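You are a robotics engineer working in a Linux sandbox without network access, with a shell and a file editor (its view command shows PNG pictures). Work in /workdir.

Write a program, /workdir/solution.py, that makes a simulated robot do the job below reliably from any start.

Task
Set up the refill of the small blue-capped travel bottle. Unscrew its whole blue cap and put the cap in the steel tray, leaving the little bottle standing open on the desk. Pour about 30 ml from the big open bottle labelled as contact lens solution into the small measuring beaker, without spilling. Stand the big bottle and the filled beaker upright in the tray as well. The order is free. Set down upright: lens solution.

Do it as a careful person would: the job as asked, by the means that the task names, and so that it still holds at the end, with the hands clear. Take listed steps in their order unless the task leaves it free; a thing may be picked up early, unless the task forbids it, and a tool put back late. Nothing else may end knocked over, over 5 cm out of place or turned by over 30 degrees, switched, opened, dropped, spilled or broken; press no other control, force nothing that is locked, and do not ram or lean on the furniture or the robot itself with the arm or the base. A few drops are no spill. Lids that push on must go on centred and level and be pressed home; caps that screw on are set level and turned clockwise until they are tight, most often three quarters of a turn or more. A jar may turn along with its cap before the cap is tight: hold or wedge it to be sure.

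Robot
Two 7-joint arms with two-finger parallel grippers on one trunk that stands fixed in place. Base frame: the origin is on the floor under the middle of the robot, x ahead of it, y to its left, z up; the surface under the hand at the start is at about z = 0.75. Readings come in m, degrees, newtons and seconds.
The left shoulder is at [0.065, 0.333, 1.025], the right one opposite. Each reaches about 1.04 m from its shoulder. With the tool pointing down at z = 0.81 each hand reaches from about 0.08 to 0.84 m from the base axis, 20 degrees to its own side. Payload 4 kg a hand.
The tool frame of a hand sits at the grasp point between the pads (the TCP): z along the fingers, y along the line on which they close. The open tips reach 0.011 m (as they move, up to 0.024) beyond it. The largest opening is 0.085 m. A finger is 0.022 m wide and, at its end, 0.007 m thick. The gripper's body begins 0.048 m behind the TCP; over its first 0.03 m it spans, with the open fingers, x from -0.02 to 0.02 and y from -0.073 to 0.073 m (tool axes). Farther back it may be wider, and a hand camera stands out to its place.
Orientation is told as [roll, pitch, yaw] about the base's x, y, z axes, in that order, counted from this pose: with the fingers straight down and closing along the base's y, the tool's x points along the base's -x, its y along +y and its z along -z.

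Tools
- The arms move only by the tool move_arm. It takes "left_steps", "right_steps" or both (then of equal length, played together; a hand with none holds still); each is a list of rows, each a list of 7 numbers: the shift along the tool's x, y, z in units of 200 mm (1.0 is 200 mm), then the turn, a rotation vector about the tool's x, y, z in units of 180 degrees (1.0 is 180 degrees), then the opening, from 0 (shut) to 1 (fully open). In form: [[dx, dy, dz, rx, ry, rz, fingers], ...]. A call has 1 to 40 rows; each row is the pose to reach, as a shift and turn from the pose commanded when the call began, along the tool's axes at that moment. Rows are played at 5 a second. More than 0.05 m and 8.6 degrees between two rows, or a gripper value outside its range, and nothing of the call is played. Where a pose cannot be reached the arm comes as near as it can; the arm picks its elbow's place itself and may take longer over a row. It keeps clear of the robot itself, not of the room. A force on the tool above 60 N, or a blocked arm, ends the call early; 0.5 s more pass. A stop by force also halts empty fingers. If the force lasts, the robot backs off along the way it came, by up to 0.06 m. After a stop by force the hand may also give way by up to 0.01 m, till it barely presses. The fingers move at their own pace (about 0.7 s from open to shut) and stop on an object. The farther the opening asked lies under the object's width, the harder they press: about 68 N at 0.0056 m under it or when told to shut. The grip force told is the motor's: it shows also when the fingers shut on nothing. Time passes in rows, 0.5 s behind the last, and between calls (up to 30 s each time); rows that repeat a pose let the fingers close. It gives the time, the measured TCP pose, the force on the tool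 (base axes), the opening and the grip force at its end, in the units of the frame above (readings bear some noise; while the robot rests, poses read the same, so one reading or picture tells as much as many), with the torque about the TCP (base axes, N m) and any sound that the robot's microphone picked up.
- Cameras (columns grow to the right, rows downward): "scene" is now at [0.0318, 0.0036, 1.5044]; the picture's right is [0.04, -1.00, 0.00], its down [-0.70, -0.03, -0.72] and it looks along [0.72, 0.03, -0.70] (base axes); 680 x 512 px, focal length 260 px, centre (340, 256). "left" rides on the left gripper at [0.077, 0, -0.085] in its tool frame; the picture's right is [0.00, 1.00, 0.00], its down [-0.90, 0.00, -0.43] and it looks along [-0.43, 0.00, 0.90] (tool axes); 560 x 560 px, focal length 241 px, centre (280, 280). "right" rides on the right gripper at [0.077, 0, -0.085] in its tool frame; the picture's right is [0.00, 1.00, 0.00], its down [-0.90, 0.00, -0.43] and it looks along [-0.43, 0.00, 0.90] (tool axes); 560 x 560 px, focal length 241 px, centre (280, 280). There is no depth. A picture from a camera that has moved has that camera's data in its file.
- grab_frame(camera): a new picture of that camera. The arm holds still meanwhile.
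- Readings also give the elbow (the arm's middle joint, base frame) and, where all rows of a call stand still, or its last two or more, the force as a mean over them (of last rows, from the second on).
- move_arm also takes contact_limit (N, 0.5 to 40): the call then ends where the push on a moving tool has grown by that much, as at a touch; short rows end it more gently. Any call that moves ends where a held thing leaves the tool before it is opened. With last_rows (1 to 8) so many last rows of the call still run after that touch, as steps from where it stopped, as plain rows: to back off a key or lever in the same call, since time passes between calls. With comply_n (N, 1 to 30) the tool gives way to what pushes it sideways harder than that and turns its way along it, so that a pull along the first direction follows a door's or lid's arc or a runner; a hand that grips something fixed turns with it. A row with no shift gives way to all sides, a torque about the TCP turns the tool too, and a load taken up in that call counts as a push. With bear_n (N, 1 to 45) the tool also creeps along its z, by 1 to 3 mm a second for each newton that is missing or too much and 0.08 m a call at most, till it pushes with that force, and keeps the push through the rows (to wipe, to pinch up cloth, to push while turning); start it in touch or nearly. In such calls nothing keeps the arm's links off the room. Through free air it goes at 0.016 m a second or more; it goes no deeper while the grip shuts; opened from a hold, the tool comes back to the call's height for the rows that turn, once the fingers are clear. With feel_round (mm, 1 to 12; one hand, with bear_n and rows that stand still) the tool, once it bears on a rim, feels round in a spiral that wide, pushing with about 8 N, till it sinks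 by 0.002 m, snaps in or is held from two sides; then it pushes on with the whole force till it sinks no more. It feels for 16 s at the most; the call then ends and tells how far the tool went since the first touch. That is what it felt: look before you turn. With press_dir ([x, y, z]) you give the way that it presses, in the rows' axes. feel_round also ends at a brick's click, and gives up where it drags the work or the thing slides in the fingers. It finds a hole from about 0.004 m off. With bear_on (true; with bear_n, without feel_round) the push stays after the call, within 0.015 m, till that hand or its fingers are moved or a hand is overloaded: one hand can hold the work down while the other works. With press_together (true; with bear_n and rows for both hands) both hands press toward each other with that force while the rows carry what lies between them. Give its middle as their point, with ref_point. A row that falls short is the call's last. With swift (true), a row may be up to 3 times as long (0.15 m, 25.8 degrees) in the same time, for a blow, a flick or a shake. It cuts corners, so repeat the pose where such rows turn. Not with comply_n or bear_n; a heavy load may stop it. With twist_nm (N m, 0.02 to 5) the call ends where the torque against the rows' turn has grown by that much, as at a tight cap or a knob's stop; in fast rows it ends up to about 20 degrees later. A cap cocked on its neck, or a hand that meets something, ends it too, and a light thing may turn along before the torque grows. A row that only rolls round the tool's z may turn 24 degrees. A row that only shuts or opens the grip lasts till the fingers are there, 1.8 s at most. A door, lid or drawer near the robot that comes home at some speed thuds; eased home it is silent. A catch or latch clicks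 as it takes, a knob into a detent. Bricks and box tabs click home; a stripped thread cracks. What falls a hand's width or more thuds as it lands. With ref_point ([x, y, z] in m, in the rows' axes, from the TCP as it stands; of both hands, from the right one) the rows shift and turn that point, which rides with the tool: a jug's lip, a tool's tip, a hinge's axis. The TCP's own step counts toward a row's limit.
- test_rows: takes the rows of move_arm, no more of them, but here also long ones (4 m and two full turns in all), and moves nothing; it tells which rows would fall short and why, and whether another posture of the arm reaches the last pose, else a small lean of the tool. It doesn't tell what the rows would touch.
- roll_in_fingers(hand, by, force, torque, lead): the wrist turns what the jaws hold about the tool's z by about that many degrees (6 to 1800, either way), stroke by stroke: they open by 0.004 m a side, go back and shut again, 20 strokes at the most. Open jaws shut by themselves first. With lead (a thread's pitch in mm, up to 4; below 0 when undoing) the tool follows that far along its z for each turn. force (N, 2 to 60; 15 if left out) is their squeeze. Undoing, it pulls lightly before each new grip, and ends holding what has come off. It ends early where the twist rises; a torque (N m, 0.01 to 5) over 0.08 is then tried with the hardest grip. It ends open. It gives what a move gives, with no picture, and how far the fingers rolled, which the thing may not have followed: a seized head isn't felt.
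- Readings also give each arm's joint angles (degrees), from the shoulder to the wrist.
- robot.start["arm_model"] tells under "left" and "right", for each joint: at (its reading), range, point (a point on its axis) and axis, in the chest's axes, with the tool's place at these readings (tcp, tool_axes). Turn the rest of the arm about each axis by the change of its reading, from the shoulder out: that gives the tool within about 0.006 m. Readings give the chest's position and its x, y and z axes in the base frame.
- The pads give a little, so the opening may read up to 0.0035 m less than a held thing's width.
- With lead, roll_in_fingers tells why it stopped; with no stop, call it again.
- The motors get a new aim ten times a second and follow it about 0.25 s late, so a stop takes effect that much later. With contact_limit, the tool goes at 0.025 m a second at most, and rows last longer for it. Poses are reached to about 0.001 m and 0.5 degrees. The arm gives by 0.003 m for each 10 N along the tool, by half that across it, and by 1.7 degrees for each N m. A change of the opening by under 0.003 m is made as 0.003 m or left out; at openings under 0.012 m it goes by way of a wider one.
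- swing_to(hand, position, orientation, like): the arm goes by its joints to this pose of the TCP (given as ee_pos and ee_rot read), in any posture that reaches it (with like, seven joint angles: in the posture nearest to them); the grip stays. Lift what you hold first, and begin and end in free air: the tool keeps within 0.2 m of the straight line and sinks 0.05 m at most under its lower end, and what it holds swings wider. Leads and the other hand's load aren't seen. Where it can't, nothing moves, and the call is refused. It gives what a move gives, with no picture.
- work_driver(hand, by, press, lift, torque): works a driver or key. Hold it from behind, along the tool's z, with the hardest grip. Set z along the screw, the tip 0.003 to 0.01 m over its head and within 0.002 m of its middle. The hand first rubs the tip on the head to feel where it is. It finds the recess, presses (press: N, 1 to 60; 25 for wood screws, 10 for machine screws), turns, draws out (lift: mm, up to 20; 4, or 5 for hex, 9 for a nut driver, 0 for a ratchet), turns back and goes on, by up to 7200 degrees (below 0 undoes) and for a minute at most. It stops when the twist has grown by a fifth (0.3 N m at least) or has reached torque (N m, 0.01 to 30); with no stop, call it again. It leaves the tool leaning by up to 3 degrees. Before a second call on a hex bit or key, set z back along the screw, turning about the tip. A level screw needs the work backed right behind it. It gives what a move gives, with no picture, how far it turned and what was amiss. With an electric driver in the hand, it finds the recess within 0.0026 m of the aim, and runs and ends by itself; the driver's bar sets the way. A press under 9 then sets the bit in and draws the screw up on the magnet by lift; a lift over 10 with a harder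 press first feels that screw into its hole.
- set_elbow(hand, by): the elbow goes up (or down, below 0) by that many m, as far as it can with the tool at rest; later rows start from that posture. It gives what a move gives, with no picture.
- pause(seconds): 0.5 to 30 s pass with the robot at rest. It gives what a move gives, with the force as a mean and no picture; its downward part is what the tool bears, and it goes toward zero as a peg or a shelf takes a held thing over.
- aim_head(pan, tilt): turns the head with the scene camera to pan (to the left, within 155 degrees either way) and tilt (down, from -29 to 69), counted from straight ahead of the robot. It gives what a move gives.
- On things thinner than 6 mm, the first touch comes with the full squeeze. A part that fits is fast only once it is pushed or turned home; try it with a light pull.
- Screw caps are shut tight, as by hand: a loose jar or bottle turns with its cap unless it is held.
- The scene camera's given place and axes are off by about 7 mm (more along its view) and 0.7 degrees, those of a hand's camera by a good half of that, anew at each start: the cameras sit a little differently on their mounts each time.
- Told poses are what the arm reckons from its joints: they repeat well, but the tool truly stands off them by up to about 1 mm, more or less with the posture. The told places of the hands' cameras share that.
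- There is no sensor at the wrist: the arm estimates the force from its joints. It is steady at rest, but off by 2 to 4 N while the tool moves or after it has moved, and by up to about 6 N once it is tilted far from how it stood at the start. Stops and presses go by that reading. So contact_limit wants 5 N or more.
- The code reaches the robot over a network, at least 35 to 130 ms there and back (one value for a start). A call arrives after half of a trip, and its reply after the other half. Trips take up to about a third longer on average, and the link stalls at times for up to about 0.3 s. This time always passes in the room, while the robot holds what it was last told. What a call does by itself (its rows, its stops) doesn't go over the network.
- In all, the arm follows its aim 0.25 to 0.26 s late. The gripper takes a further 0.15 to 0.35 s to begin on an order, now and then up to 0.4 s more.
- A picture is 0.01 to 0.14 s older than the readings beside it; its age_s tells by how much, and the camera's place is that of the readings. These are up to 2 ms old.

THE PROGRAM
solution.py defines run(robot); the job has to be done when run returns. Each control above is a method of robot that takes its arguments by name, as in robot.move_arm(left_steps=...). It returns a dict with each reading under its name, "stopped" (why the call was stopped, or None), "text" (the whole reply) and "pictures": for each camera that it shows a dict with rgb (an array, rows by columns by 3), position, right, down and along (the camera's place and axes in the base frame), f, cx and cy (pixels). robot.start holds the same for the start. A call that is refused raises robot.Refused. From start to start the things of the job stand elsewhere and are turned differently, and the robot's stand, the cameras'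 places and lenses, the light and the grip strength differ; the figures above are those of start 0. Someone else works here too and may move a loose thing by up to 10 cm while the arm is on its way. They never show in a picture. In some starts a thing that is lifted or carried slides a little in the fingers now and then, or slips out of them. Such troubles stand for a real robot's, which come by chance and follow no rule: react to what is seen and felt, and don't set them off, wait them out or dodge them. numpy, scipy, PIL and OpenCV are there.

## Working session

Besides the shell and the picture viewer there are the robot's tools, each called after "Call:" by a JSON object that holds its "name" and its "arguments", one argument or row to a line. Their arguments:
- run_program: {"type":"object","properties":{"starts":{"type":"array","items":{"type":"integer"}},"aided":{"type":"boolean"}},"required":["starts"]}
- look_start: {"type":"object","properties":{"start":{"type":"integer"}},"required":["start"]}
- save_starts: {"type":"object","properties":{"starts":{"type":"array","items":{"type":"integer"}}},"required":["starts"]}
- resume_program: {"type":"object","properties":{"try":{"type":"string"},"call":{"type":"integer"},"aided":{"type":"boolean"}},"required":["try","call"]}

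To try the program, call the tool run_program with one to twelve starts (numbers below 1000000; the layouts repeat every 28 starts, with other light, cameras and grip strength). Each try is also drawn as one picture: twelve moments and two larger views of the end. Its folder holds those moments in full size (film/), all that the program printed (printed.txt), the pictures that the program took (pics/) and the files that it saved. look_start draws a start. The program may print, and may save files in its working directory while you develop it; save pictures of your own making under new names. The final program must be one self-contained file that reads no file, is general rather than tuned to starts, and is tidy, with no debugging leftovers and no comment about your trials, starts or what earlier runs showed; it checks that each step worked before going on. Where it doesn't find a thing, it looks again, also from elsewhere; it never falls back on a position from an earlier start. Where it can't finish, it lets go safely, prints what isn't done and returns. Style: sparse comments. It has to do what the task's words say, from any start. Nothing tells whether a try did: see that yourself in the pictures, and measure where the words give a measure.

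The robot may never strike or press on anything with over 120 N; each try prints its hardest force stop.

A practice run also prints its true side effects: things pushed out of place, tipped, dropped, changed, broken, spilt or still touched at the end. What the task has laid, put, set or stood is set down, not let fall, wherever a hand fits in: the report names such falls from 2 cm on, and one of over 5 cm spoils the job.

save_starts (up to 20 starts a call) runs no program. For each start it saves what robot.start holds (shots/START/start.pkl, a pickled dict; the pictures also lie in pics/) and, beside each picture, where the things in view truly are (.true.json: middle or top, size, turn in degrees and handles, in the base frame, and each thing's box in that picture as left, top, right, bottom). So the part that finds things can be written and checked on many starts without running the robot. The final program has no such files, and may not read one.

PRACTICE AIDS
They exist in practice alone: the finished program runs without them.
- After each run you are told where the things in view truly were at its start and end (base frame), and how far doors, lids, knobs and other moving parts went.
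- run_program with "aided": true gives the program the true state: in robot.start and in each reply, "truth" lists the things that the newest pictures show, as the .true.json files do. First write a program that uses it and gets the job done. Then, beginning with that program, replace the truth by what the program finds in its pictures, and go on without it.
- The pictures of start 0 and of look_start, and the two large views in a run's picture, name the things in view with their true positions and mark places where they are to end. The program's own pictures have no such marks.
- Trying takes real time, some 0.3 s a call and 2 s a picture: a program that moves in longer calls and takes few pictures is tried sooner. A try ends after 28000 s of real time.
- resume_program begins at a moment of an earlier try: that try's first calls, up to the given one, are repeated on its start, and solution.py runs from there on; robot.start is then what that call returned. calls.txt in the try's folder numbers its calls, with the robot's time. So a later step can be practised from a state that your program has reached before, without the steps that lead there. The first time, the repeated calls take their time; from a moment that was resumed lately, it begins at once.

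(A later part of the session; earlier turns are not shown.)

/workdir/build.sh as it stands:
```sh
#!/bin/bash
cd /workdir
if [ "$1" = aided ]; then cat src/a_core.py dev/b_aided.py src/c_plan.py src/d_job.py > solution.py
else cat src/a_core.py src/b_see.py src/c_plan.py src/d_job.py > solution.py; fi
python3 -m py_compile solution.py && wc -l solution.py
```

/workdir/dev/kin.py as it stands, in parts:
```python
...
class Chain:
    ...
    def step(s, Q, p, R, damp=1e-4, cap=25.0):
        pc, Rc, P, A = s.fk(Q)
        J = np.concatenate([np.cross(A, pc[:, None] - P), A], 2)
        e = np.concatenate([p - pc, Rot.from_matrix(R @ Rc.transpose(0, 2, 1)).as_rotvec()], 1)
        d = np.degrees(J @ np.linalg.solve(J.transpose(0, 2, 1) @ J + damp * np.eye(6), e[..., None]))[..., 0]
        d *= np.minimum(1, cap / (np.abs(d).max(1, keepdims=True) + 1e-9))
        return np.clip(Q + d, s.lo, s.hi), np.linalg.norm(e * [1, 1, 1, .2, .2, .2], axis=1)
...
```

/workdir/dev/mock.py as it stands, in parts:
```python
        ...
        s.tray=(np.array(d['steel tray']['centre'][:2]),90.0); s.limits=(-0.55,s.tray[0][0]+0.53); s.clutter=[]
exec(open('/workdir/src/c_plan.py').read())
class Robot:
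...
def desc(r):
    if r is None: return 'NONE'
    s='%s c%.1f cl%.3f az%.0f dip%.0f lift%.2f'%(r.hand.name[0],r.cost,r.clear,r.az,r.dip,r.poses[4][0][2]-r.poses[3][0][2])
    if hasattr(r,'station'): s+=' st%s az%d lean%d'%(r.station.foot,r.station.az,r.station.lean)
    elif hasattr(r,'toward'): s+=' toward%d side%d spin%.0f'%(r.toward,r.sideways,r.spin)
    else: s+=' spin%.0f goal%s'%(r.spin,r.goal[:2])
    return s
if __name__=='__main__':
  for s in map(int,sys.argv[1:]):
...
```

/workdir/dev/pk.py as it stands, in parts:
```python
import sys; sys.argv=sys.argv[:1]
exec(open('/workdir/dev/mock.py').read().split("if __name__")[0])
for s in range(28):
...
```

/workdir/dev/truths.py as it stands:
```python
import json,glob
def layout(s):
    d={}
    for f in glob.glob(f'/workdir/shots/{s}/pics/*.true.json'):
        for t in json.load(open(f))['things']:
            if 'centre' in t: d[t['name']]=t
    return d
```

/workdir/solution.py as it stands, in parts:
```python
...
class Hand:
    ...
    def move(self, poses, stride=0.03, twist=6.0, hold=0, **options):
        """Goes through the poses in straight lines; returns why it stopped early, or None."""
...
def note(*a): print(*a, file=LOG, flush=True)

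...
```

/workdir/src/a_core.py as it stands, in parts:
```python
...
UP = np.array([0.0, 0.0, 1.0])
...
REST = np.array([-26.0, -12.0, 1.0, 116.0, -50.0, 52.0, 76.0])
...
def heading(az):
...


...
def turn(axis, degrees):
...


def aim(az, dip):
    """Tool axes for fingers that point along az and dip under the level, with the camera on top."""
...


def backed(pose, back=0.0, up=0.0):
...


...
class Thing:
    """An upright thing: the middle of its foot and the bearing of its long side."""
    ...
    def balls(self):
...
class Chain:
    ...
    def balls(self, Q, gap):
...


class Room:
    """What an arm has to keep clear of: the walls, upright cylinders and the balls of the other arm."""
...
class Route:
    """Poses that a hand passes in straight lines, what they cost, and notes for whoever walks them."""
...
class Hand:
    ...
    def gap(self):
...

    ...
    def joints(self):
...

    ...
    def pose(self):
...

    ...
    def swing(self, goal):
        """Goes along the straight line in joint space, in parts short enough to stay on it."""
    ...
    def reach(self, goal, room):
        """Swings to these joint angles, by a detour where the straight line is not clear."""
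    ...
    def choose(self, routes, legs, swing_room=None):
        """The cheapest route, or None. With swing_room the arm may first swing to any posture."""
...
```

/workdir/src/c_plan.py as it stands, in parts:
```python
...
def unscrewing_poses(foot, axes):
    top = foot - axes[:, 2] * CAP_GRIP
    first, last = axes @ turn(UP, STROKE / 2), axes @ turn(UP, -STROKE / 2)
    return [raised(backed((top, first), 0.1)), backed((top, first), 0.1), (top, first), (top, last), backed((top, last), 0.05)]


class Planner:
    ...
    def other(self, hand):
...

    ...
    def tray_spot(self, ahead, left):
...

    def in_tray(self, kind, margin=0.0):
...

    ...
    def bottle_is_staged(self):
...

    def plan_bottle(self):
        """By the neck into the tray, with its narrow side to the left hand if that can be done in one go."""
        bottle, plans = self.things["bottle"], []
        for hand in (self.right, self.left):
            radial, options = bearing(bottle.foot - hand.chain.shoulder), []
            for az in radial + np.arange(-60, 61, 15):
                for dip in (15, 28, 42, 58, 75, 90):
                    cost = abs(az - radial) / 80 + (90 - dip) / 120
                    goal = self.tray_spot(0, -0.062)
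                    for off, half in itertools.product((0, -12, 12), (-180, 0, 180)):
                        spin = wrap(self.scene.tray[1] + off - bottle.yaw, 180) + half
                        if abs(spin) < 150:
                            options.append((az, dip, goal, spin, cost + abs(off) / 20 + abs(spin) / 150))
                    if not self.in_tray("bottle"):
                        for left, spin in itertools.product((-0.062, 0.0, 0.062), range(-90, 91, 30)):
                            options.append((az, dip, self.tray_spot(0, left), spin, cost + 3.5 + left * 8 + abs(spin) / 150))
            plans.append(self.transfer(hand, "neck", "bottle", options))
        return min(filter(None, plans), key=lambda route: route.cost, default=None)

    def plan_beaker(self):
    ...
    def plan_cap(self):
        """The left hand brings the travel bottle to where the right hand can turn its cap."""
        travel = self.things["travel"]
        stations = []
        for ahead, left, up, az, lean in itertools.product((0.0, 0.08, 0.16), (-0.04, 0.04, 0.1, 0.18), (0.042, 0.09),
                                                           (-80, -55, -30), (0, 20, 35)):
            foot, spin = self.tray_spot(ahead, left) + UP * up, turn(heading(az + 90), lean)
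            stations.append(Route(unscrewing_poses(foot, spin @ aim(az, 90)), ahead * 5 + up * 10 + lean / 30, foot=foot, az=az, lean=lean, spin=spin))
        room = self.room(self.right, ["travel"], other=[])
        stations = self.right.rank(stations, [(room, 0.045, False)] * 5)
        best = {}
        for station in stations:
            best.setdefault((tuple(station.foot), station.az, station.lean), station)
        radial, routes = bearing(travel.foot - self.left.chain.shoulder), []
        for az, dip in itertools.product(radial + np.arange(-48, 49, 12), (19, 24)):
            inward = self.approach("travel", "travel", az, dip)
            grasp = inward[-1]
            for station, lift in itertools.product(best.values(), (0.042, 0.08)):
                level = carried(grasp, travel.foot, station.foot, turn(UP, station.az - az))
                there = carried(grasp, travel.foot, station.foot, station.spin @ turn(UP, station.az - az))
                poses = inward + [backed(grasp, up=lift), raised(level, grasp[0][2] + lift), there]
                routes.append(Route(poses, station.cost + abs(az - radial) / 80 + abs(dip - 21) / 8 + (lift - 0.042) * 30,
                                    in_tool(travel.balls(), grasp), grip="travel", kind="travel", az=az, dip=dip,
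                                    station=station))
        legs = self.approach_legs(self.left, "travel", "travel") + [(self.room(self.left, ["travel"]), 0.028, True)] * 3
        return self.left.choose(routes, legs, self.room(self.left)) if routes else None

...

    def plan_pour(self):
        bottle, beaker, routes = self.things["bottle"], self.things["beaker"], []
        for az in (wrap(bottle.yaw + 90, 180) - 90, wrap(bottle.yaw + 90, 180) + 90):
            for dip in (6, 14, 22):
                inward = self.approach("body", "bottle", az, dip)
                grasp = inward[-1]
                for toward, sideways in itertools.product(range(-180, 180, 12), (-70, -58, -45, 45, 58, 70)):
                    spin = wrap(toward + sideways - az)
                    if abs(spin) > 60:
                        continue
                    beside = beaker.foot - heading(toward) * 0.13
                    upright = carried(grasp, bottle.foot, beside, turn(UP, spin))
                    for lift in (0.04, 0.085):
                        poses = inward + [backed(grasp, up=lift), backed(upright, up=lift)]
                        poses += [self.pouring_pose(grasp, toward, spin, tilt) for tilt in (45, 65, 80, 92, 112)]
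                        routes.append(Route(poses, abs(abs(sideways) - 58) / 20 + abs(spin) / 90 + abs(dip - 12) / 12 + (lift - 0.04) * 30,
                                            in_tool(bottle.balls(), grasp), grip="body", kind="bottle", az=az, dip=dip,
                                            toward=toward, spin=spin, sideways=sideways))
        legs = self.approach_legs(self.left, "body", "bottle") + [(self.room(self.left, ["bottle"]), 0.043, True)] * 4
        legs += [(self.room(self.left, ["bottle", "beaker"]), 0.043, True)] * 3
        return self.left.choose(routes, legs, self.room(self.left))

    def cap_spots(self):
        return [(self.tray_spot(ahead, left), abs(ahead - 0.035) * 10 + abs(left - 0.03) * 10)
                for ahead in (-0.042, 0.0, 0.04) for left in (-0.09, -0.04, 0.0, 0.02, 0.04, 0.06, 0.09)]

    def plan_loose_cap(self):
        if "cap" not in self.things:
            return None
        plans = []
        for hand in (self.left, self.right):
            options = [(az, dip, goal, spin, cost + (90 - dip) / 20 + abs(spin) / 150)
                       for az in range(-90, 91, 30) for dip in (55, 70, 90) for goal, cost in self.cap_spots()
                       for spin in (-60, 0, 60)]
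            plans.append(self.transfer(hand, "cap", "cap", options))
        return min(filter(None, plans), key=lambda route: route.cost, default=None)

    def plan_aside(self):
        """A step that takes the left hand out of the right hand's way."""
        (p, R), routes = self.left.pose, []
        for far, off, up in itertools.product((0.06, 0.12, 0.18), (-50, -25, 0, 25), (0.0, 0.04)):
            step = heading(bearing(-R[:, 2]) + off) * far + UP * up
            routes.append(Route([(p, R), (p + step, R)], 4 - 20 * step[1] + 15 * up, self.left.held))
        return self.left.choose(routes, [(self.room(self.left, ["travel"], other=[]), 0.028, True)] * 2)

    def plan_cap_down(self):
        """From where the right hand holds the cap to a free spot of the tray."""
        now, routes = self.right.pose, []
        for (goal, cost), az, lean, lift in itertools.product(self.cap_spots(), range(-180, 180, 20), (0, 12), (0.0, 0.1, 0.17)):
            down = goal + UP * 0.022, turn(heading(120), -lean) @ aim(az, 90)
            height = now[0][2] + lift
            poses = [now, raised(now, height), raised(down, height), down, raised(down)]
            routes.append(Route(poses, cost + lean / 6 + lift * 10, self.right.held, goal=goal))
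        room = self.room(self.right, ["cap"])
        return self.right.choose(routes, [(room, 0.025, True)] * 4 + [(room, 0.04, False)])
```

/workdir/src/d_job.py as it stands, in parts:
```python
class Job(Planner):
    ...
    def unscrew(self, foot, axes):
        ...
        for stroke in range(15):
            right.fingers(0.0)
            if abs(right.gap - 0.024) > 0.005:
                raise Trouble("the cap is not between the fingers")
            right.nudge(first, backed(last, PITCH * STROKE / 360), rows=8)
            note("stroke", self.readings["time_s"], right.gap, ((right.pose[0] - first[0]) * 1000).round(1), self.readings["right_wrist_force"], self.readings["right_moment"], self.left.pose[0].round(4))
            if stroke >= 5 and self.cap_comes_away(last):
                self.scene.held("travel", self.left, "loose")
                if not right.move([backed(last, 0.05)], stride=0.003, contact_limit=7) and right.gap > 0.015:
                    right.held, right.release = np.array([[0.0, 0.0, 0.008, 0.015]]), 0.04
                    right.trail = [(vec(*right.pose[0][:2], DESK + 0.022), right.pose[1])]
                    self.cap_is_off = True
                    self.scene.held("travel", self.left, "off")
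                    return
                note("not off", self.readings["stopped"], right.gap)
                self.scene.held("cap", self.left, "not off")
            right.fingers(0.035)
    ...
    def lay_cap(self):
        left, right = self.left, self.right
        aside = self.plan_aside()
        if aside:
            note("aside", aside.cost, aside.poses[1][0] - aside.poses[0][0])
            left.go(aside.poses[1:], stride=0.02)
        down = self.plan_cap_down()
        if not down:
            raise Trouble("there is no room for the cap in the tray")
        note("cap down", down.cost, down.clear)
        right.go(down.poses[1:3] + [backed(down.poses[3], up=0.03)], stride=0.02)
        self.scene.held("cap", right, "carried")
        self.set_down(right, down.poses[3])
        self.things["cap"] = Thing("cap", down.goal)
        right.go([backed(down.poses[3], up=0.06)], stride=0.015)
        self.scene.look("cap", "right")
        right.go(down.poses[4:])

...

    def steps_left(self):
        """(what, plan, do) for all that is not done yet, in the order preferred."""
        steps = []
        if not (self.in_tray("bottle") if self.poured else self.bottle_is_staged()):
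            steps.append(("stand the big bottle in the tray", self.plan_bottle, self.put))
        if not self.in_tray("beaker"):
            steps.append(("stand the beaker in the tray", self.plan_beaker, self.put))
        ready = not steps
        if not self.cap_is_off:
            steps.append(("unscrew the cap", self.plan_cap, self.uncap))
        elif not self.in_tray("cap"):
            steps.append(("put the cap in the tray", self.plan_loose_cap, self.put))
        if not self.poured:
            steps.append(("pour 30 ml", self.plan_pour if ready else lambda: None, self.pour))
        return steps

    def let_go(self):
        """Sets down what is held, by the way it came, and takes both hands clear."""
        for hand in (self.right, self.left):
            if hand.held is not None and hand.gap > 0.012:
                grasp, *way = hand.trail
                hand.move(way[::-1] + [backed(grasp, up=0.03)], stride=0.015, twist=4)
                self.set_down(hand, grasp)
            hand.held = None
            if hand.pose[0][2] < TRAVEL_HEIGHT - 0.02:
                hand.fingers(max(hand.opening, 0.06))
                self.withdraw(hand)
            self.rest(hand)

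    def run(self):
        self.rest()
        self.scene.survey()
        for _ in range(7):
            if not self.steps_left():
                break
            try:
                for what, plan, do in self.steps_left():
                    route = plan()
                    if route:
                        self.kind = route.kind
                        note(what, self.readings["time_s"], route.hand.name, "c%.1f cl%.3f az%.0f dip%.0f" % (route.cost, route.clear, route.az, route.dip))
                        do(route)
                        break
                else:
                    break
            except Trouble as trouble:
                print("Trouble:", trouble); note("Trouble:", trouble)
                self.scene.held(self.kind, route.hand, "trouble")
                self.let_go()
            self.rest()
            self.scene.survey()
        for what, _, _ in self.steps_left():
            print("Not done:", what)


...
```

```bash
cd /workdir; python3 - <<'EOF'
s=open('src/c_plan.py').read()
s=s.replace("goal = self.tray_spot(0, -0.062)","goal = self.tray_spot(0.025, -0.062)")
s=s.replace('''itertools.product((0.0, 0.08, 0.16), (-0.04, 0.04, 0.1, 0.18), (0.042, 0.09),
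                                                           (-80, -55, -30), (0, 20, 35)):''','''itertools.product((0.0, 0.08, 0.16), (-0.04, 0.04, 0.1, 0.18),
                                                           (0.008, 0.042, 0.09), (-80, -55, -30), (0, 20, 35)):
            if up < 0.02 and (ahead or lean or left > 0.05):
                continue''')
s=s.replace("up * 10 + lean / 30","up * 15 + lean / 20")
a=s.index('    def cap_spots'); b=s.index('    def plan_loose_cap')
s=s[:a]+'''    def cap_spots(self):
        """Places in the tray that leave room for the big bottle and the beaker, each with a cost."""
        return [(self.tray_spot(ahead, left), cost) for ahead, left, cost in (
            (-0.043, -0.05, 0.0), (-0.043, -0.09, 0.1), (-0.043, -0.01, 0.3), (0.043, 0.05, 0.2), (0.043, 0.09, 0.2),
            (0.0, 0.015, 1.0), (0.04, -0.09, 4.0), (-0.04, 0.09, 4.0))]

'''+s[b:]
s=s.replace('''        for (goal, cost), az, lean, lift in itertools.product(self.cap_spots(), range(-180, 180, 20), (0, 12), (0.0, 0.1, 0.17)):
            down = goal + UP * 0.022, turn(heading(120), -lean) @ aim(az, 90)
''','''        leans = [(0, 0), (12, 90), (12, 135), (22, 90), (22, 135)]
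        for (goal, cost), az, (lean, about), lift in itertools.product(self.cap_spots(), range(-180, 180, 20), leans,
                                                                       (0.0, 0.1, 0.17)):
            down = goal + UP * 0.022, turn(heading(about), -lean) @ aim(az, 90)
''').replace("cost + lean / 6 + lift * 10","cost + lean / 8 + lift * 10")
s=s.replace("backed((top, last), 0.05)]","backed((top, last), 0.06)]")
open('src/c_plan.py','w').write(s)
s=open('/workdir/dev/mock.py').read()
s=s[:s.index("if __name__")]+'''def do_bottle(j):
    r=j.plan_bottle(); print('  bottle',desc(r))
    if r: j.things['bottle']=Thing('bottle',r.goal,j.things['bottle'].yaw+r.spin)
def do_beaker(j):
    r=j.plan_beaker(); print('  beaker',desc(r)); j.things['beaker']=Thing('beaker',j.tray_spot(-0.02,0.075))
def do_cap(j,limit):
    r=j.plan_cap(); print('  cap   ',desc(r),r and r.station.foot-j.tray_spot(0,0))
    if not r or r.cost>limit: return False
    j.left.swing(r.joints[-1]); j.readings['left_finger_gap']=j.robot.gap['left']=0.028; j.left.held=r.load; balls=j.left.balls()
    rm=j.room(j.right,['travel'],balls[np.linalg.norm(balls[:, :3] - j.left.pose[0], axis=1) > 0.14])
    u=j.right.choose([Route(unscrewing_poses(r.station.foot,r.station.spin@aim(r.station.az,90)))],[(rm,0.04,False)]*5,j.room(j.right))
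    out='    unscrew '+str(u and '%.1f %.3f'%(u.cost,u.clear))
    if u:
        j.right.swing(u.joints[-1]); j.right.held=np.array([[0,0,0.008,0.015]])
        d=j.plan_cap_down(); out+=' direct '+str(d and '%.1f %.3f'%(d.cost,d.clear))
        if not d or d.cost>3.5:
            a=j.plan_aside(); out+=' aside '+str(a and '%.1f %.3f'%(a.cost,a.clear))
            if a: j.left.swing(a.joints[-1])
            d=j.plan_cap_down()
        out+=' capdown '+str(d and ('%.1f %.3f'%(d.cost,d.clear),d.goal-j.tray_spot(0,0),'%.2f'%d.poses[1][0][2]))
        if d: j.things['cap']=Thing('cap',d.goal); j.right.swing(d.joints[-1])
        j.right.held=None; j.right.reach(REST,j.room(j.right))
    print(out); j.left.held=None; j.left.swing(REST); return True
if __name__=='__main__':
  for s in map(int,sys.argv[1:]):
    j=Planner(Robot(s)); t0=time.time()
    room=lambda h: Room((-0.55,1.0),[(1.4,0,1.0,0.965)],j.other(h).balls())
    for h in (j.left,j.right): h.reach(REST,room(h))
    print(s)
    done=do_cap(j,3.0)
    do_bottle(j)
    if not j.bottle_is_staged(): do_bottle(j)
    done=done or do_cap(j,3.0)
    do_beaker(j)
    done=done or do_cap(j,99)
    r=j.plan_pour(); print('  pour  ',desc(r),'%.0fs'%(time.time()-t0),flush=True)
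'''
open('/workdir/dev/mock.py','w').write(s)
EOF
(OMP_NUM_THREADS=1 python3 dev/mock.py $(seq 0 13) > /tmp/m1 2>&1 &  OMP_NUM_THREADS=1 python3 dev/mock.py $(seq 14 27) > /tmp/m2 2>&1; wait); cat /tmp/m1 /tmp/m2 | sed 's/goal.*//; s/st\[[^]]*\]//'
```

```text
0
  cap    l c1.6 cl0.036 az-9 dip19 lift0.04  az-80 lean0 [ 0.    -0.04   0.008]
    unscrew 0.6 0.044 direct 0.7 0.023 capdown ('0.7 0.023', array([-0.043, -0.09 ,  0.   ]), '0.91')
  bottle r c0.4 cl0.029 az26 dip90 lift0.04 spin-10 
  beaker l c1.0 cl0.029 az5 dip55 lift0.04 spin30 
  pour   l c1.8 cl0.031 az-90 dip14 lift0.04 toward-168 side58 spin-20 24s
1
  cap    l c1.6 cl0.036 az-12 dip19 lift0.04  az-80 lean0 [ 0.    -0.04   0.008]
    unscrew 0.6 0.069 direct 0.7 0.023 capdown ('0.7 0.023', array([-0.043, -0.09 ,  0.   ]), '0.91')
  bottle r c1.2 cl0.029 az10 dip75 lift0.04 spin91 
  beaker l c1.0 cl0.034 az-34 dip55 lift0.04 spin-30 
  pour   l c1.5 cl0.031 az-90 dip14 lift0.04 toward-168 side70 spin-8 24s
2
  cap    l c3.9 cl0.017 az-68 dip19 lift0.04  az-80 lean0 [0.    0.18  0.042]
  bottle l c0.5 cl0.042 az-30 dip75 lift0.04 spin-5 
  cap    l c3.9 cl0.017 az-68 dip19 lift0.04  az-80 lean0 [0.    0.18  0.042]
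  beaker l c0.9 cl0.029 az-13 dip55 lift0.04 spin0 
  cap    l c2.4 cl0.036 az-20 dip19 lift0.04  az-80 lean0 [0.    0.18  0.042]
    unscrew 0.9 0.069 direct 0.9 0.023 capdown ('0.9 0.023', array([0.043, 0.09 , 0.   ]), '0.94')
  pour   l c1.7 cl0.033 az-90 dip14 lift0.04 toward-180 side58 spin-32 29s
3
  cap    l c1.5 cl0.036 az-13 dip19 lift0.04  az-80 lean0 [ 0.    -0.04   0.008]
    unscrew 0.6 0.069 direct 0.7 0.023 capdown ('0.7 0.023', array([-0.043, -0.09 ,  0.   ]), '0.91')
  bottle r c0.7 cl0.029 az10 dip90 lift0.04 spin47 
  beaker l c0.9 cl0.035 az-34 dip55 lift0.04 spin-30 
  pour   l c1.5 cl0.031 az-90 dip14 lift0.04 toward-168 side58 spin-20 20s
4
  cap    NONE None
  bottle l c1.1 cl0.082 az-7 dip75 lift0.04 spin-82 
  cap    NONE None
  beaker l c0.8 cl0.044 az-10 dip55 lift0.04 spin0 
  cap    l c6.6 cl0.034 az-10 dip19 lift0.04  az-80 lean35 [0.   0.18 0.09]
    unscrew 2.6 0.013 direct 2.8 0.019 capdown ('2.8 0.019', array([-0.043, -0.05 ,  0.   ]), '0.96')
  pour   l c1.1 cl0.031 az-90 dip14 lift0.04 toward-156 side58 spin-8 19s
5
  cap    l c2.8 cl0.024 az-72 dip19 lift0.04  az-80 lean0 [0.    0.1   0.042]
    unscrew 0.6 0.069 direct 0.5 0.023 capdown ('0.5 0.023', array([-0.043, -0.05 ,  0.   ]), '0.94')
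  bottle r c1.2 cl0.029 az10 dip58 lift0.04 spin61 
  beaker r c1.2 cl0.029 az-4 dip55 lift0.04 spin-30 
  pour   l c1.7 cl0.031 az-90 dip14 lift0.04 toward-180 side58 spin-32 19s
6
  cap    l c1.5 cl0.036 az-16 dip19 lift0.04  az-80 lean0 [ 0.    -0.04   0.008]
    unscrew 0.6 0.069 direct 0.7 0.023 capdown ('0.7 0.023', array([-0.043, -0.09 ,  0.   ]), '0.91')
  bottle l c0.9 cl0.029 az-28 dip58 lift0.04 spin-31 
  beaker l c0.9 cl0.046 az-1 dip70 lift0.04 spin0 
  pour   l c1.8 cl0.031 az-90 dip14 lift0.04 toward-180 side58 spin-32 25s
7
  cap    l c2.2 cl0.026 az9 dip24 lift0.04  az-80 lean0 [ 0.    -0.04   0.008]
    unscrew 0.6 0.058 direct 1.4 0.017 capdown ('1.4 0.017', array([-0.043, -0.09 ,  0.   ]), '0.91')
  bottle r c0.7 cl0.029 az19 dip75 lift0.04 spin-19 
  beaker l c0.8 cl0.040 az-15 dip70 lift0.04 spin0 
  pour   l c1.8 cl0.031 az-90 dip14 lift0.04 toward-168 side70 spin-8 20s
8
  cap    l c1.7 cl0.026 az-24 dip24 lift0.04  az-55 lean0 [ 0.    -0.04   0.008]
    unscrew 0.6 0.039 direct 1.8 0.016 capdown ('1.8 0.016', array([-0.043, -0.09 ,  0.   ]), '0.91')
  bottle r c0.9 cl0.029 az8 dip75 lift0.04 spin-41 
  beaker l c0.7 cl0.028 az-21 dip55 lift0.04 spin0 
  pour   l c1.7 cl0.031 az-90 dip14 lift0.04 toward-180 side58 spin-32 20s
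9
  cap    l c1.6 cl0.035 az-15 dip24 lift0.04  az-80 lean0 [ 0.    -0.04   0.008]
    unscrew 0.6 0.058 direct 1.4 0.017 capdown ('1.4 0.017', array([-0.043, -0.09 ,  0.   ]), '0.91')
  bottle r c0.9 cl0.029 az16 dip90 lift0.04 spin-56 
  beaker l c0.9 cl0.046 az-7 dip70 lift0.04 spin0 
  pour   l c1.8 cl0.031 az-90 dip14 lift0.04 toward-168 side70 spin-8 29s
10
  cap    l c1.5 cl0.026 az-21 dip19 lift0.04  az-30 lean0 [ 0.    -0.04   0.008]
    unscrew 0.6 0.069 direct 1.3 0.023 capdown ('1.3 0.023', array([0.043, 0.05 , 0.   ]), '0.91')
  bottle r c2.3 cl0.021 az22 dip42 lift0.04 spin89 
  beaker l c0.8 cl0.029 az-21 dip70 lift0.04 spin0 
  pour   l c2.6 cl0.014 az-90 dip14 lift0.04 toward-144 side58 spin4 23s
11
  cap    NONE None
  bottle r c0.8 cl0.029 az22 dip58 lift0.04 spin-12 
  cap    l c2.0 cl0.036 az-27 dip19 lift0.04  az-55 lean0 [0.    0.1   0.042]
    unscrew 0.6 0.044 direct 3.0 0.021 capdown ('3.0 0.021', array([-0.043, -0.01 ,  0.   ]), '0.94')
  beaker l c1.2 cl0.028 az-50 dip43 lift0.04 spin-30 
  pour   l c0.9 cl0.036 az-90 dip14 lift0.04 toward-156 side58 spin-8 21s
12
  cap    l c3.0 cl0.022 az-68 dip19 lift0.04  az-80 lean0 [0.    0.1   0.042]
  bottle r c0.9 cl0.066 az24 dip58 lift0.04 spin35 
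  cap    l c2.0 cl0.035 az-20 dip19 lift0.04  az-80 lean0 [0.    0.1   0.042]
    unscrew 0.6 0.044 direct 2.7 0.022 capdown ('2.7 0.022', array([-0.043, -0.01 ,  0.   ]), '0.94')
  beaker l c0.8 cl0.040 az-9 dip70 lift0.04 spin0 
  pour   l c1.7 cl0.037 az-90 dip14 lift0.04 toward-168 side70 spin-8 25s
13
  cap    l c4.2 cl0.018 az-48 dip19 lift0.08  az-80 lean0 [ 0.    -0.04   0.008]
  bottle r c1.0 cl0.028 az18 dip42 lift0.04 spin7 
  cap    l c6.9 cl0.026 az-48 dip19 lift0.04  az-80 lean35 [0.   0.18 0.09]
  beaker l c0.7 cl0.032 az-17 dip55 lift0.04 spin0 
  cap    l c6.6 cl0.036 az-12 dip19 lift0.04  az-80 lean35 [0.   0.18 0.09]
    unscrew 2.6 0.013 direct 2.8 0.019 capdown ('2.8 0.019', array([-0.043, -0.05 ,  0.   ]), '0.96')
  pour   l c1.1 cl0.031 az-90 dip14 lift0.04 toward-156 side58 spin-8 21s
14
  cap    l c1.5 cl0.031 az-18 dip19 lift0.04  az-30 lean0 [ 0.    -0.04   0.008]
    unscrew 0.6 0.069 direct 2.4 0.022 capdown ('2.4 0.022', array([0.043, 0.09 , 0.   ]), '0.91')
  bottle r c3.3 cl0.018 az12 dip42 lift0.08 spin-13 
  beaker l c1.5 cl0.022 az-42 dip55 lift0.04 spin-60 
  pour   l c1.7 cl0.025 az-90 dip14 lift0.04 toward-168 side70 spin-8 20s
15
  cap    l c4.5 cl0.015 az-64 dip19 lift0.04  az-80 lean0 [0.    0.1   0.042]
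  bottle r c1.3 cl0.044 az27 dip58 lift0.04 spin78 
  cap    l c2.5 cl0.036 az-16 dip19 lift0.04  az-80 lean0 [0.    0.1   0.042]
    unscrew 1.1 0.044 direct 3.4 0.021 capdown ('3.4 0.021', array([-0.043, -0.01 ,  0.   ]), '0.94')
  beaker l c1.1 cl0.030 az-52 dip55 lift0.04 spin-30 
  pour   l c1.4 cl0.037 az-90 dip14 lift0.04 toward-168 side58 spin-20 25s
16
  cap    l c1.7 cl0.027 az-15 dip19 lift0.04  az-55 lean0 [ 0.    -0.04   0.008]
    unscrew 0.7 0.069 direct 1.5 0.018 capdown ('1.5 0.018', array([-0.043, -0.09 ,  0.   ]), '0.91')
  bottle r c1.8 cl0.029 az0 dip58 lift0.04 spin-97 
  beaker l c0.8 cl0.036 az-20 dip55 lift0.04 spin-30 
  pour   l c1.3 cl0.031 az-90 dip14 lift0.04 toward-156 side58 spin-8 24s
17
  cap    l c2.8 cl0.026 az28 dip19 lift0.04  az-80 lean0 [ 0.    -0.04   0.008]
    unscrew 0.9 0.069 direct 0.9 0.023 capdown ('0.9 0.023', array([-0.043, -0.09 ,  0.   ]), '0.91')
  bottle l c1.3 cl0.029 az-17 dip42 lift0.04 spin-20 
  beaker l c1.4 cl0.026 az-38 dip55 lift0.04 spin-30 
  pour   l c1.6 cl0.031 az-90 dip14 lift0.04 toward-156 side70 spin4 18s
18
  cap    l c1.5 cl0.036 az-18 dip19 lift0.04  az-80 lean0 [ 0.    -0.04   0.008]
    unscrew 0.6 0.069 direct 0.7 0.023 capdown ('0.7 0.023', array([-0.043, -0.09 ,  0.   ]), '0.91')
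  bottle r c0.8 cl0.029 az20 dip75 lift0.04 spin-28 
  beaker l c0.9 cl0.038 az-1 dip70 lift0.04 spin0 
  pour   l c1.8 cl0.031 az-90 dip14 lift0.04 toward-180 side58 spin-32 22s
19
  cap    l c1.5 cl0.036 az-18 dip19 lift0.04  az-30 lean0 [ 0.    -0.04   0.008]
    unscrew 0.6 0.069 direct 2.3 0.022 capdown ('2.3 0.022', array([0.043, 0.09 , 0.   ]), '0.91')
  bottle r c1.4 cl0.075 az8 dip58 lift0.04 spin-76 
  beaker l c0.8 cl0.025 az-6 dip55 lift0.04 spin0 
  pour   l c1.7 cl0.025 az-90 dip14 lift0.04 toward-168 side70 spin-8 19s
20
  cap    l c4.8 cl0.026 az-19 dip19 lift0.04  az-80 lean35 [0.   0.18 0.09]
  bottle l c0.6 cl0.059 az-16 dip75 lift0.04 spin-29 
  cap    l c6.8 cl0.036 az-19 dip19 lift0.04  az-80 lean35 [0.   0.18 0.09]
  beaker l c0.9 cl0.035 az-28 dip55 lift0.04 spin-30 
  cap    l c6.7 cl0.035 az-7 dip24 lift0.04  az-80 lean35 [0.   0.18 0.09]
    unscrew 2.5 0.013 direct 3.0 0.018 capdown ('3.0 0.018', array([-0.043, -0.05 ,  0.   ]), '0.96')
  pour   l c1.5 cl0.031 az-90 dip14 lift0.04 toward-156 side70 spin4 24s
21
  cap    l c2.2 cl0.036 az-17 dip19 lift0.04  az-80 lean0 [0.    0.1   0.042]
    unscrew 0.7 0.065 direct 0.5 0.023 capdown ('0.5 0.023', array([-0.043, -0.05 ,  0.   ]), '0.94')
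  bottle r c0.9 cl0.029 az32 dip75 lift0.04 spin55 
  beaker l c0.9 cl0.046 az1 dip70 lift0.04 spin0 
  pour   l c1.8 cl0.031 az-90 dip14 lift0.04 toward-180 side58 spin-32 22s
22
  cap    l c1.5 cl0.035 az-28 dip24 lift0.04  az-80 lean0 [0.    0.04  0.008]
    unscrew 0.6 0.042 direct 1.3 0.018 capdown ('1.3 0.018', array([-0.043, -0.05 ,  0.   ]), '0.91')
  bottle r c1.2 cl0.029 az10 dip58 lift0.04 spin-56 
  beaker l c0.8 cl0.046 az-24 dip70 lift0.04 spin0 
  pour   l c1.1 cl0.031 az-90 dip14 lift0.04 toward-156 side58 spin-8 20s
23
  cap    l c2.6 cl0.021 az-65 dip19 lift0.04  az-80 lean0 [0.    0.04  0.008]
    unscrew 0.6 0.069 direct 0.5 0.023 capdown ('0.5 0.023', array([-0.043, -0.05 ,  0.   ]), '0.91')
  bottle r c0.9 cl0.029 az13 dip58 lift0.04 spin36 
  beaker r c3.2 cl0.012 az25 dip55 lift0.04 spin-30 
  pour   l c1.4 cl0.031 az-90 dip14 lift0.04 toward-168 side58 spin-20 25s
24
  cap    l c1.5 cl0.033 az-13 dip19 lift0.04  az-80 lean0 [ 0.    -0.04   0.008]
    unscrew 0.6 0.069 direct 0.7 0.023 capdown ('0.7 0.023', array([-0.043, -0.09 ,  0.   ]), '0.91')
  bottle l c1.3 cl0.029 az-26 dip58 lift0.04 spin-78 
  beaker l c0.9 cl0.046 az-3 dip70 lift0.04 spin0 
  pour   l c1.7 cl0.031 az-90 dip14 lift0.04 toward-168 side70 spin-8 26s
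25
  cap    l c3.1 cl0.023 az27 dip19 lift0.04  az-55 lean0 [ 0.    -0.04   0.008]
  bottle r c0.5 cl0.116 az-0 dip90 lift0.04 spin11 
  cap    l c6.0 cl0.008 az-69 dip24 lift0.04  az-80 lean0 [0.    0.1   0.042]
  beaker l c0.8 cl0.046 az-19 dip70 lift0.04 spin0 
  cap    l c2.4 cl0.036 az-21 dip19 lift0.04  az-80 lean0 [0.    0.18  0.042]
    unscrew 0.9 0.069 direct 0.9 0.023 capdown ('0.9 0.023', array([0.043, 0.09 , 0.   ]), '0.94')
  pour   l c1.7 cl0.033 az-90 dip14 lift0.04 toward-180 side58 spin-32 26s
26
  cap    NONE None
  bottle l c1.4 cl0.093 az-25 dip28 lift0.04 spin-56 
  cap    NONE None
  beaker l c0.8 cl0.037 az-9 dip70 lift0.04 spin0 
  cap    l c6.7 cl0.026 az-8 dip19 lift0.04  az-80 lean35 [0.   0.18 0.09]
    unscrew 2.5 0.013 direct 2.8 0.019 capdown ('2.8 0.019', array([-0.043, -0.05 ,  0.   ]), '0.96')
  pour   l c1.6 cl0.031 az-90 dip14 lift0.04 toward-156 side70 spin4 23s
27
  cap    l c2.0 cl0.034 az10 dip19 lift0.04  az-80 lean0 [ 0.    -0.04   0.008]
    unscrew 0.6 0.069 direct 0.7 0.023 capdown ('0.7 0.023', array([-0.043, -0.09 ,  0.   ]), '0.91')
  bottle r c0.8 cl0.029 az20 dip58 lift0.04 spin13 
  beaker l c0.9 cl0.044 az-7 dip70 lift0.04 spin0 
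  pour   l c1.8 cl0.031 az-90 dip14 lift0.04 toward-168 side70 spin-8 21s
```

```bash
cd /workdir; python3 - <<'EOF'
s=open('src/c_plan.py').read()
a=s.index('    def plan_aside'); b=s.index('    def plan_cap_down')
s=s[:a]+s[b:]
open('src/c_plan.py','w').write(s)
s=open('src/d_job.py').read()
a=s.index('        left, right = self.left, self.right\n        aside'); b=s.index('        down = self.plan_cap_down()')
s=s[:a]+'        right = self.right\n'+s[b:]
s=s.replace("right.move([backed(last, 0.05)], stride=0.003","right.move([backed(last, 0.06)], stride=0.003")
a=s.index('    def steps_left'); b=s.index('    def let_go')
s=s[:a]+'''    def steps_left(self):
        """(what, plan, do) for all that is not done yet, in the order preferred."""
        steps = []
        if not self.cap_is_off:
            steps.append(("unscrew the cap", self.plan_cap, self.uncap))
        elif not self.in_tray("cap"):
            steps.append(("put the cap in the tray", self.plan_loose_cap, self.put))
        if not (self.in_tray("bottle") if self.poured else self.bottle_is_staged()):
            steps.append(("stand the big bottle in the tray", self.plan_bottle, self.put))
        if not self.in_tray("beaker"):
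            steps.append(("stand the beaker in the tray", self.plan_beaker, self.put))
        if not self.poured:
            steps.append(("pour 30 ml", self.plan_pour, self.pour))
        return steps

    def next_step(self):
        """The first step that has plenty of room, else the one that has the most."""
        found = []
        for what, plan, do in self.steps_left():
            route = None if found and do == self.pour else plan()
            if route:
                found.append((route, do))
                note("  plan", what, route.hand.name, "c%.1f cl%.3f az%.0f dip%.0f" % (route.cost, route.clear, route.az, route.dip))
                if route.cost < 3.2:
                    break
        return min(found, key=lambda step: step[0].cost, default=(None, None))

'''+s[b:]
a=s.index('        for _ in range(7):\n            if not self.steps_left'); b=s.index('            except Trouble as trouble:\n                print("Trouble:", trouble); note')
s=s[:a]+'''        for _ in range(7):
            route, do = self.next_step()
            if not route:
                break
            self.kind = route.kind
            note("DO", do.__name__, route.kind, self.readings["time_s"])
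            try:
                do(route)
'''+s[b:]
open('src/d_job.py','w').write(s)
s=open('src/c_plan.py').read()
s=s.replace('''    def plan_pour(self):
''','''    def plan_pour(self):
        if not (self.bottle_is_staged() and self.in_tray("beaker")):
            return None
''')
open('src/c_plan.py','w').write(s)
EOF
./build.sh aided; python3 -m pyflakes solution.py 2>/dev/null | head
```

```text
915 solution.py
```

Call:
{"name": "run_program", "arguments": {
  "starts": [1,3,4,5,7,10,17,22],
  "aided": true
}}

```text
start 1: the program ran to its end; ended at 365 s after 213 calls; force stops 0; side effects: none; picture: runs/011_start1/film.png
truly, at the start (base frame, m): blue-capped travel bottle middle [0.879, 0.154, 0.79], turned -80.0 degrees; steel tray top [0.52, 0.058, 0.753], turned -92.0 degrees; lens solution bottle middle [0.741, -0.214, 0.856], turned -1.0 degrees; measuring beaker middle [0.861, 0.011, 0.781], turned 39.0 degrees; steel tray middle [0.52, 0.058, 0.759], turned -90.0 degrees
truly, at the end (base frame, m): blue-capped travel bottle middle [0.881, 0.154, 0.79], turned -81.0 degrees; steel tray top [0.52, 0.058, 0.753], turned -92.0 degrees; lens solution bottle middle [0.547, -0.005, 0.86], turned 91.0 degrees; measuring beaker middle [0.501, 0.132, 0.785], turned 10.0 degrees
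truly, parts that move: blue flip lid turns from 0 (shut) to 150 (open) degrees: -0 at the start, -0 to 0.4 on the way, -0 at the end; pink flip lid turns from 0 (shut) to 150 (open) degrees: -0 at the start, -0 to -0 on the way, -0 at the end; pump head slides from 0 (shut) to 13 (open) mm: -0 at the start, -0 to -0 on the way, -0 at the end

start 3: the program ran to its end; ended at 418 s after 232 calls; force stops 0; side effects: tray was pushed out of place; picture: runs/011_start3/film.png
truly, at the start (base frame, m): blue-capped travel bottle middle [0.879, 0.148, 0.79], turned -80.0 degrees; steel tray top [0.52, 0.052, 0.753], turned -92.0 degrees; lens solution bottle middle [0.632, -0.23, 0.856], turned 43.0 degrees; measuring beaker middle [0.812, 0.03, 0.781], turned 61.0 degrees; steel tray middle [0.52, 0.052, 0.759], turned -90.0 degrees
truly, at the end (base frame, m): blue-capped travel bottle middle [0.877, 0.148, 0.79], turned -90.0 degrees; steel tray top [0.571, 0.054, 0.753], turned -104.0 degrees; lens solution bottle middle [0.582, -0.01, 0.86], turned 78.0 degrees; measuring beaker middle [0.566, 0.131, 0.785], turned 19.0 degrees
truly, parts that move: blue flip lid turns from 0 (shut) to 150 (open) degrees: -0 at the start, -0 to -0 on the way, -0 at the end; pump head slides from 0 (shut) to 13 (open) mm: -0 at the start, -0 to -0 on the way, -0 at the end; pink flip lid turns from 0 (shut) to 150 (open) degrees: -0 at the start, -0 to -0 on the way, -0 at the end

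start 4: the program ran to its end; ended at 400 s after 270 calls; force stops 0; side effects: none; picture: runs/011_start4/film.png
truly, at the start (base frame, m): blue-capped travel bottle middle [0.929, 0.175, 0.79], turned -80.0 degrees; steel tray top [0.57, 0.079, 0.753], turned -92.0 degrees; lens solution bottle middle [0.671, 0.259, 0.856], turned 172.0 degrees; measuring beaker middle [0.843, 0.194, 0.781], turned 97.0 degrees; steel tray middle [0.57, 0.079, 0.759], turned -90.0 degrees
truly, at the end (base frame, m): blue-capped travel bottle middle [0.93, 0.175, 0.79], turned -81.0 degrees; steel tray top [0.57, 0.079, 0.753], turned -92.0 degrees; lens solution bottle middle [0.593, 0.017, 0.86], turned 90.0 degrees; measuring beaker middle [0.551, 0.155, 0.785], turned 96.0 degrees
truly, parts that move: blue flip lid turns from 0 (shut) to 150 (open) degrees: -0 at the start, -0 to 0.1 on the way, -0 at the end; pump head slides from 0 (shut) to 13 (open) mm: -0 at the start, -0 to -0 on the way, -0 at the end

start 5: the program ran to its end; ended at 420 s after 298 calls; force stops 0; side effects: none; picture: runs/011_start5/film.png
truly, at the start (base frame, m): blue-capped travel bottle middle [0.829, -0.005, 0.79], turned -80.0 degrees; steel tray top [0.47, -0.1, 0.753], turned -92.0 degrees; lens solution bottle middle [0.79, -0.204, 0.856], turned -151.0 degrees; measuring beaker middle [0.774, -0.069, 0.781], turned 128.0 degrees; steel tray middle [0.47, -0.1, 0.759], turned -90.0 degrees; screw pump middle [0.709, -0.167, 0.767], turned -9.0 degrees
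truly, at the end (base frame, m): blue-capped travel bottle middle [0.829, -0.005, 0.79], turned -81.0 degrees; steel tray top [0.47, -0.1, 0.753], turned -92.0 degrees; lens solution bottle middle [0.496, -0.166, 0.86], turned -91.0 degrees; measuring beaker middle [0.45, -0.024, 0.785], turned 63.0 degrees; blue flip lid middle [0.428, -0.151, 0.776], turned to -0.0 degrees (shut 0.0, open 150.0); bottle cap middle [0.428, -0.15, 0.764], turned 40.0 degrees
truly, parts that move: blue flip lid turns from 0 (shut) to 150 (open) degrees: -0 at the start, -0 to -0 on the way, -0 at the end; pump head slides from 0 (shut) to 13 (open) mm: -0 at the start, -0 to -0 on the way, -0 at the end
Trouble: the beaker is not where it was

start 7: the program ran to its end; ended at 509 s after 349 calls; force stops 0; side effects: tray was pushed out of place; picture: runs/011_start7/film.png
truly, at the start (base frame, m): blue-capped travel bottle middle [0.829, 0.128, 0.79], turned -80.0 degrees; steel tray top [0.47, 0.033, 0.753], turned -92.0 degrees; lens solution bottle middle [0.692, -0.119, 0.856], turned -71.0 degrees; measuring beaker middle [0.632, 0.179, 0.781], turned -32.0 degrees; steel tray middle [0.47, 0.033, 0.759], turned -90.0 degrees; funnel middle [0.65, 0.479, 0.781], turned -50.0 degrees
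truly, at the end (base frame, m): blue-capped travel bottle middle [0.825, 0.127, 0.79], turned -60.0 degrees; steel tray top [0.402, 0.059, 0.753], turned -107.0 degrees; lens solution bottle middle [0.408, -0.017, 0.86], turned -105.0 degrees; measuring beaker middle [0.401, 0.138, 0.785], turned -63.0 degrees
truly, parts that move: blue flip lid turns from 0 (shut) to 150 (open) degrees: -0 at the start, -0 to -0 on the way, -0 at the end; pump head slides from 0 (shut) to 13 (open) mm: -0 at the start, -0 to -0 on the way, -0 at the end
Trouble: the right hand did not get there (stopped in row 5 (right hand): the held thing left the tool; the commanded pose is now the measured one)

start 10: the program ran to its end; ended at 364 s after 220 calls; force stops 0; side effects: none; picture: runs/011_start10/film.png
truly, at the start (base frame, m): blue-capped travel bottle middle [0.929, 0.004, 0.79], turned -80.0 degrees; steel tray top [0.57, -0.092, 0.753], turned -92.0 degrees; lens solution bottle middle [0.914, -0.236, 0.856], turned 1.0 degrees; measuring beaker middle [0.538, 0.153, 0.781], turned 142.0 degrees; steel tray middle [0.57, -0.092, 0.759], turned -90.0 degrees
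truly, at the end (base frame, m): blue-capped travel bottle middle [0.93, 0.003, 0.79], turned -80.0 degrees; steel tray top [0.57, -0.092, 0.753], turned -92.0 degrees; lens solution bottle middle [0.593, -0.154, 0.86], turned 90.0 degrees; measuring beaker middle [0.55, -0.017, 0.785], turned 142.0 degrees
truly, parts that move: blue flip lid turns from 0 (shut) to 150 (open) degrees: -0 at the start, -0 to 0.8 on the way, -0 at the end; pump head slides from 0 (shut) to 13 (open) mm: -0 at the start, -0 to -0 on the way, -0 at the end

start 17: the program ran to its end; ended at 351 s after 197 calls; force stops 0; side effects: none; picture: runs/011_start17/film.png
truly, at the start (base frame, m): blue-capped travel bottle middle [0.879, 0.218, 0.79], turned -80.0 degrees; steel tray top [0.52, 0.123, 0.753], turned -92.0 degrees; lens solution bottle middle [0.936, 0.071, 0.856], turned -70.0 degrees; measuring beaker middle [0.891, 0.302, 0.781], turned 65.0 degrees; steel tray middle [0.52, 0.123, 0.759], turned -90.0 degrees
truly, at the end (base frame, m): blue-capped travel bottle middle [0.876, 0.217, 0.79], turned -78.0 degrees; steel tray top [0.52, 0.123, 0.753], turned -92.0 degrees; lens solution bottle middle [0.544, 0.061, 0.86], turned -90.0 degrees; measuring beaker middle [0.501, 0.197, 0.785], turned 37.0 degrees
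truly, parts that move: blue flip lid turns from 0 (shut) to 150 (open) degrees: -0 at the start, -0 to -0 on the way, -0 at the end; pump head slides from 0 (shut) to 13 (open) mm: -0 at the start, -0 to -0 on the way, -0 at the end; pink flip lid turns from 0 (shut) to 150 (open) degrees: -0 at the start, -0 to -0 on the way, -0 at the end

start 22: the program ran to its end; ended at 385 s after 219 calls; force stops 0; side effects: none; picture: runs/011_start22/film.png
truly, at the start (base frame, m): blue-capped travel bottle middle [0.83, -0.079, 0.79], turned -80.0 degrees; steel tray top [0.47, -0.176, 0.753], turned -92.0 degrees; lens solution bottle middle [0.861, -0.201, 0.856], turned 146.0 degrees; measuring beaker middle [0.517, 0.129, 0.781], turned 32.0 degrees; steel tray middle [0.47, -0.176, 0.759], turned -90.0 degrees
truly, at the end (base frame, m): blue-capped travel bottle middle [0.832, -0.077, 0.79], turned -78.0 degrees; steel tray top [0.47, -0.176, 0.753], turned -92.0 degrees; lens solution bottle middle [0.495, -0.236, 0.86], turned 91.0 degrees; measuring beaker middle [0.451, -0.1, 0.785], turned 32.0 degrees; blue flip lid middle [0.429, -0.224, 0.776], turned to -0.0 degrees (shut 0.0, open 150.0); bottle cap middle [0.429, -0.224, 0.764], turned 172.0 degrees; steel tray middle [0.47, -0.176, 0.759], turned -90.0 degrees
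truly, parts that move: blue flip lid turns from 0 (shut) to 150 (open) degrees: -0 at the start, -0 to -0 on the way, -0 at the end; pump head slides from 0 (shut) to 13 (open) mm: -0 at the start, -0 to -0 on the way, -0 at the end
```

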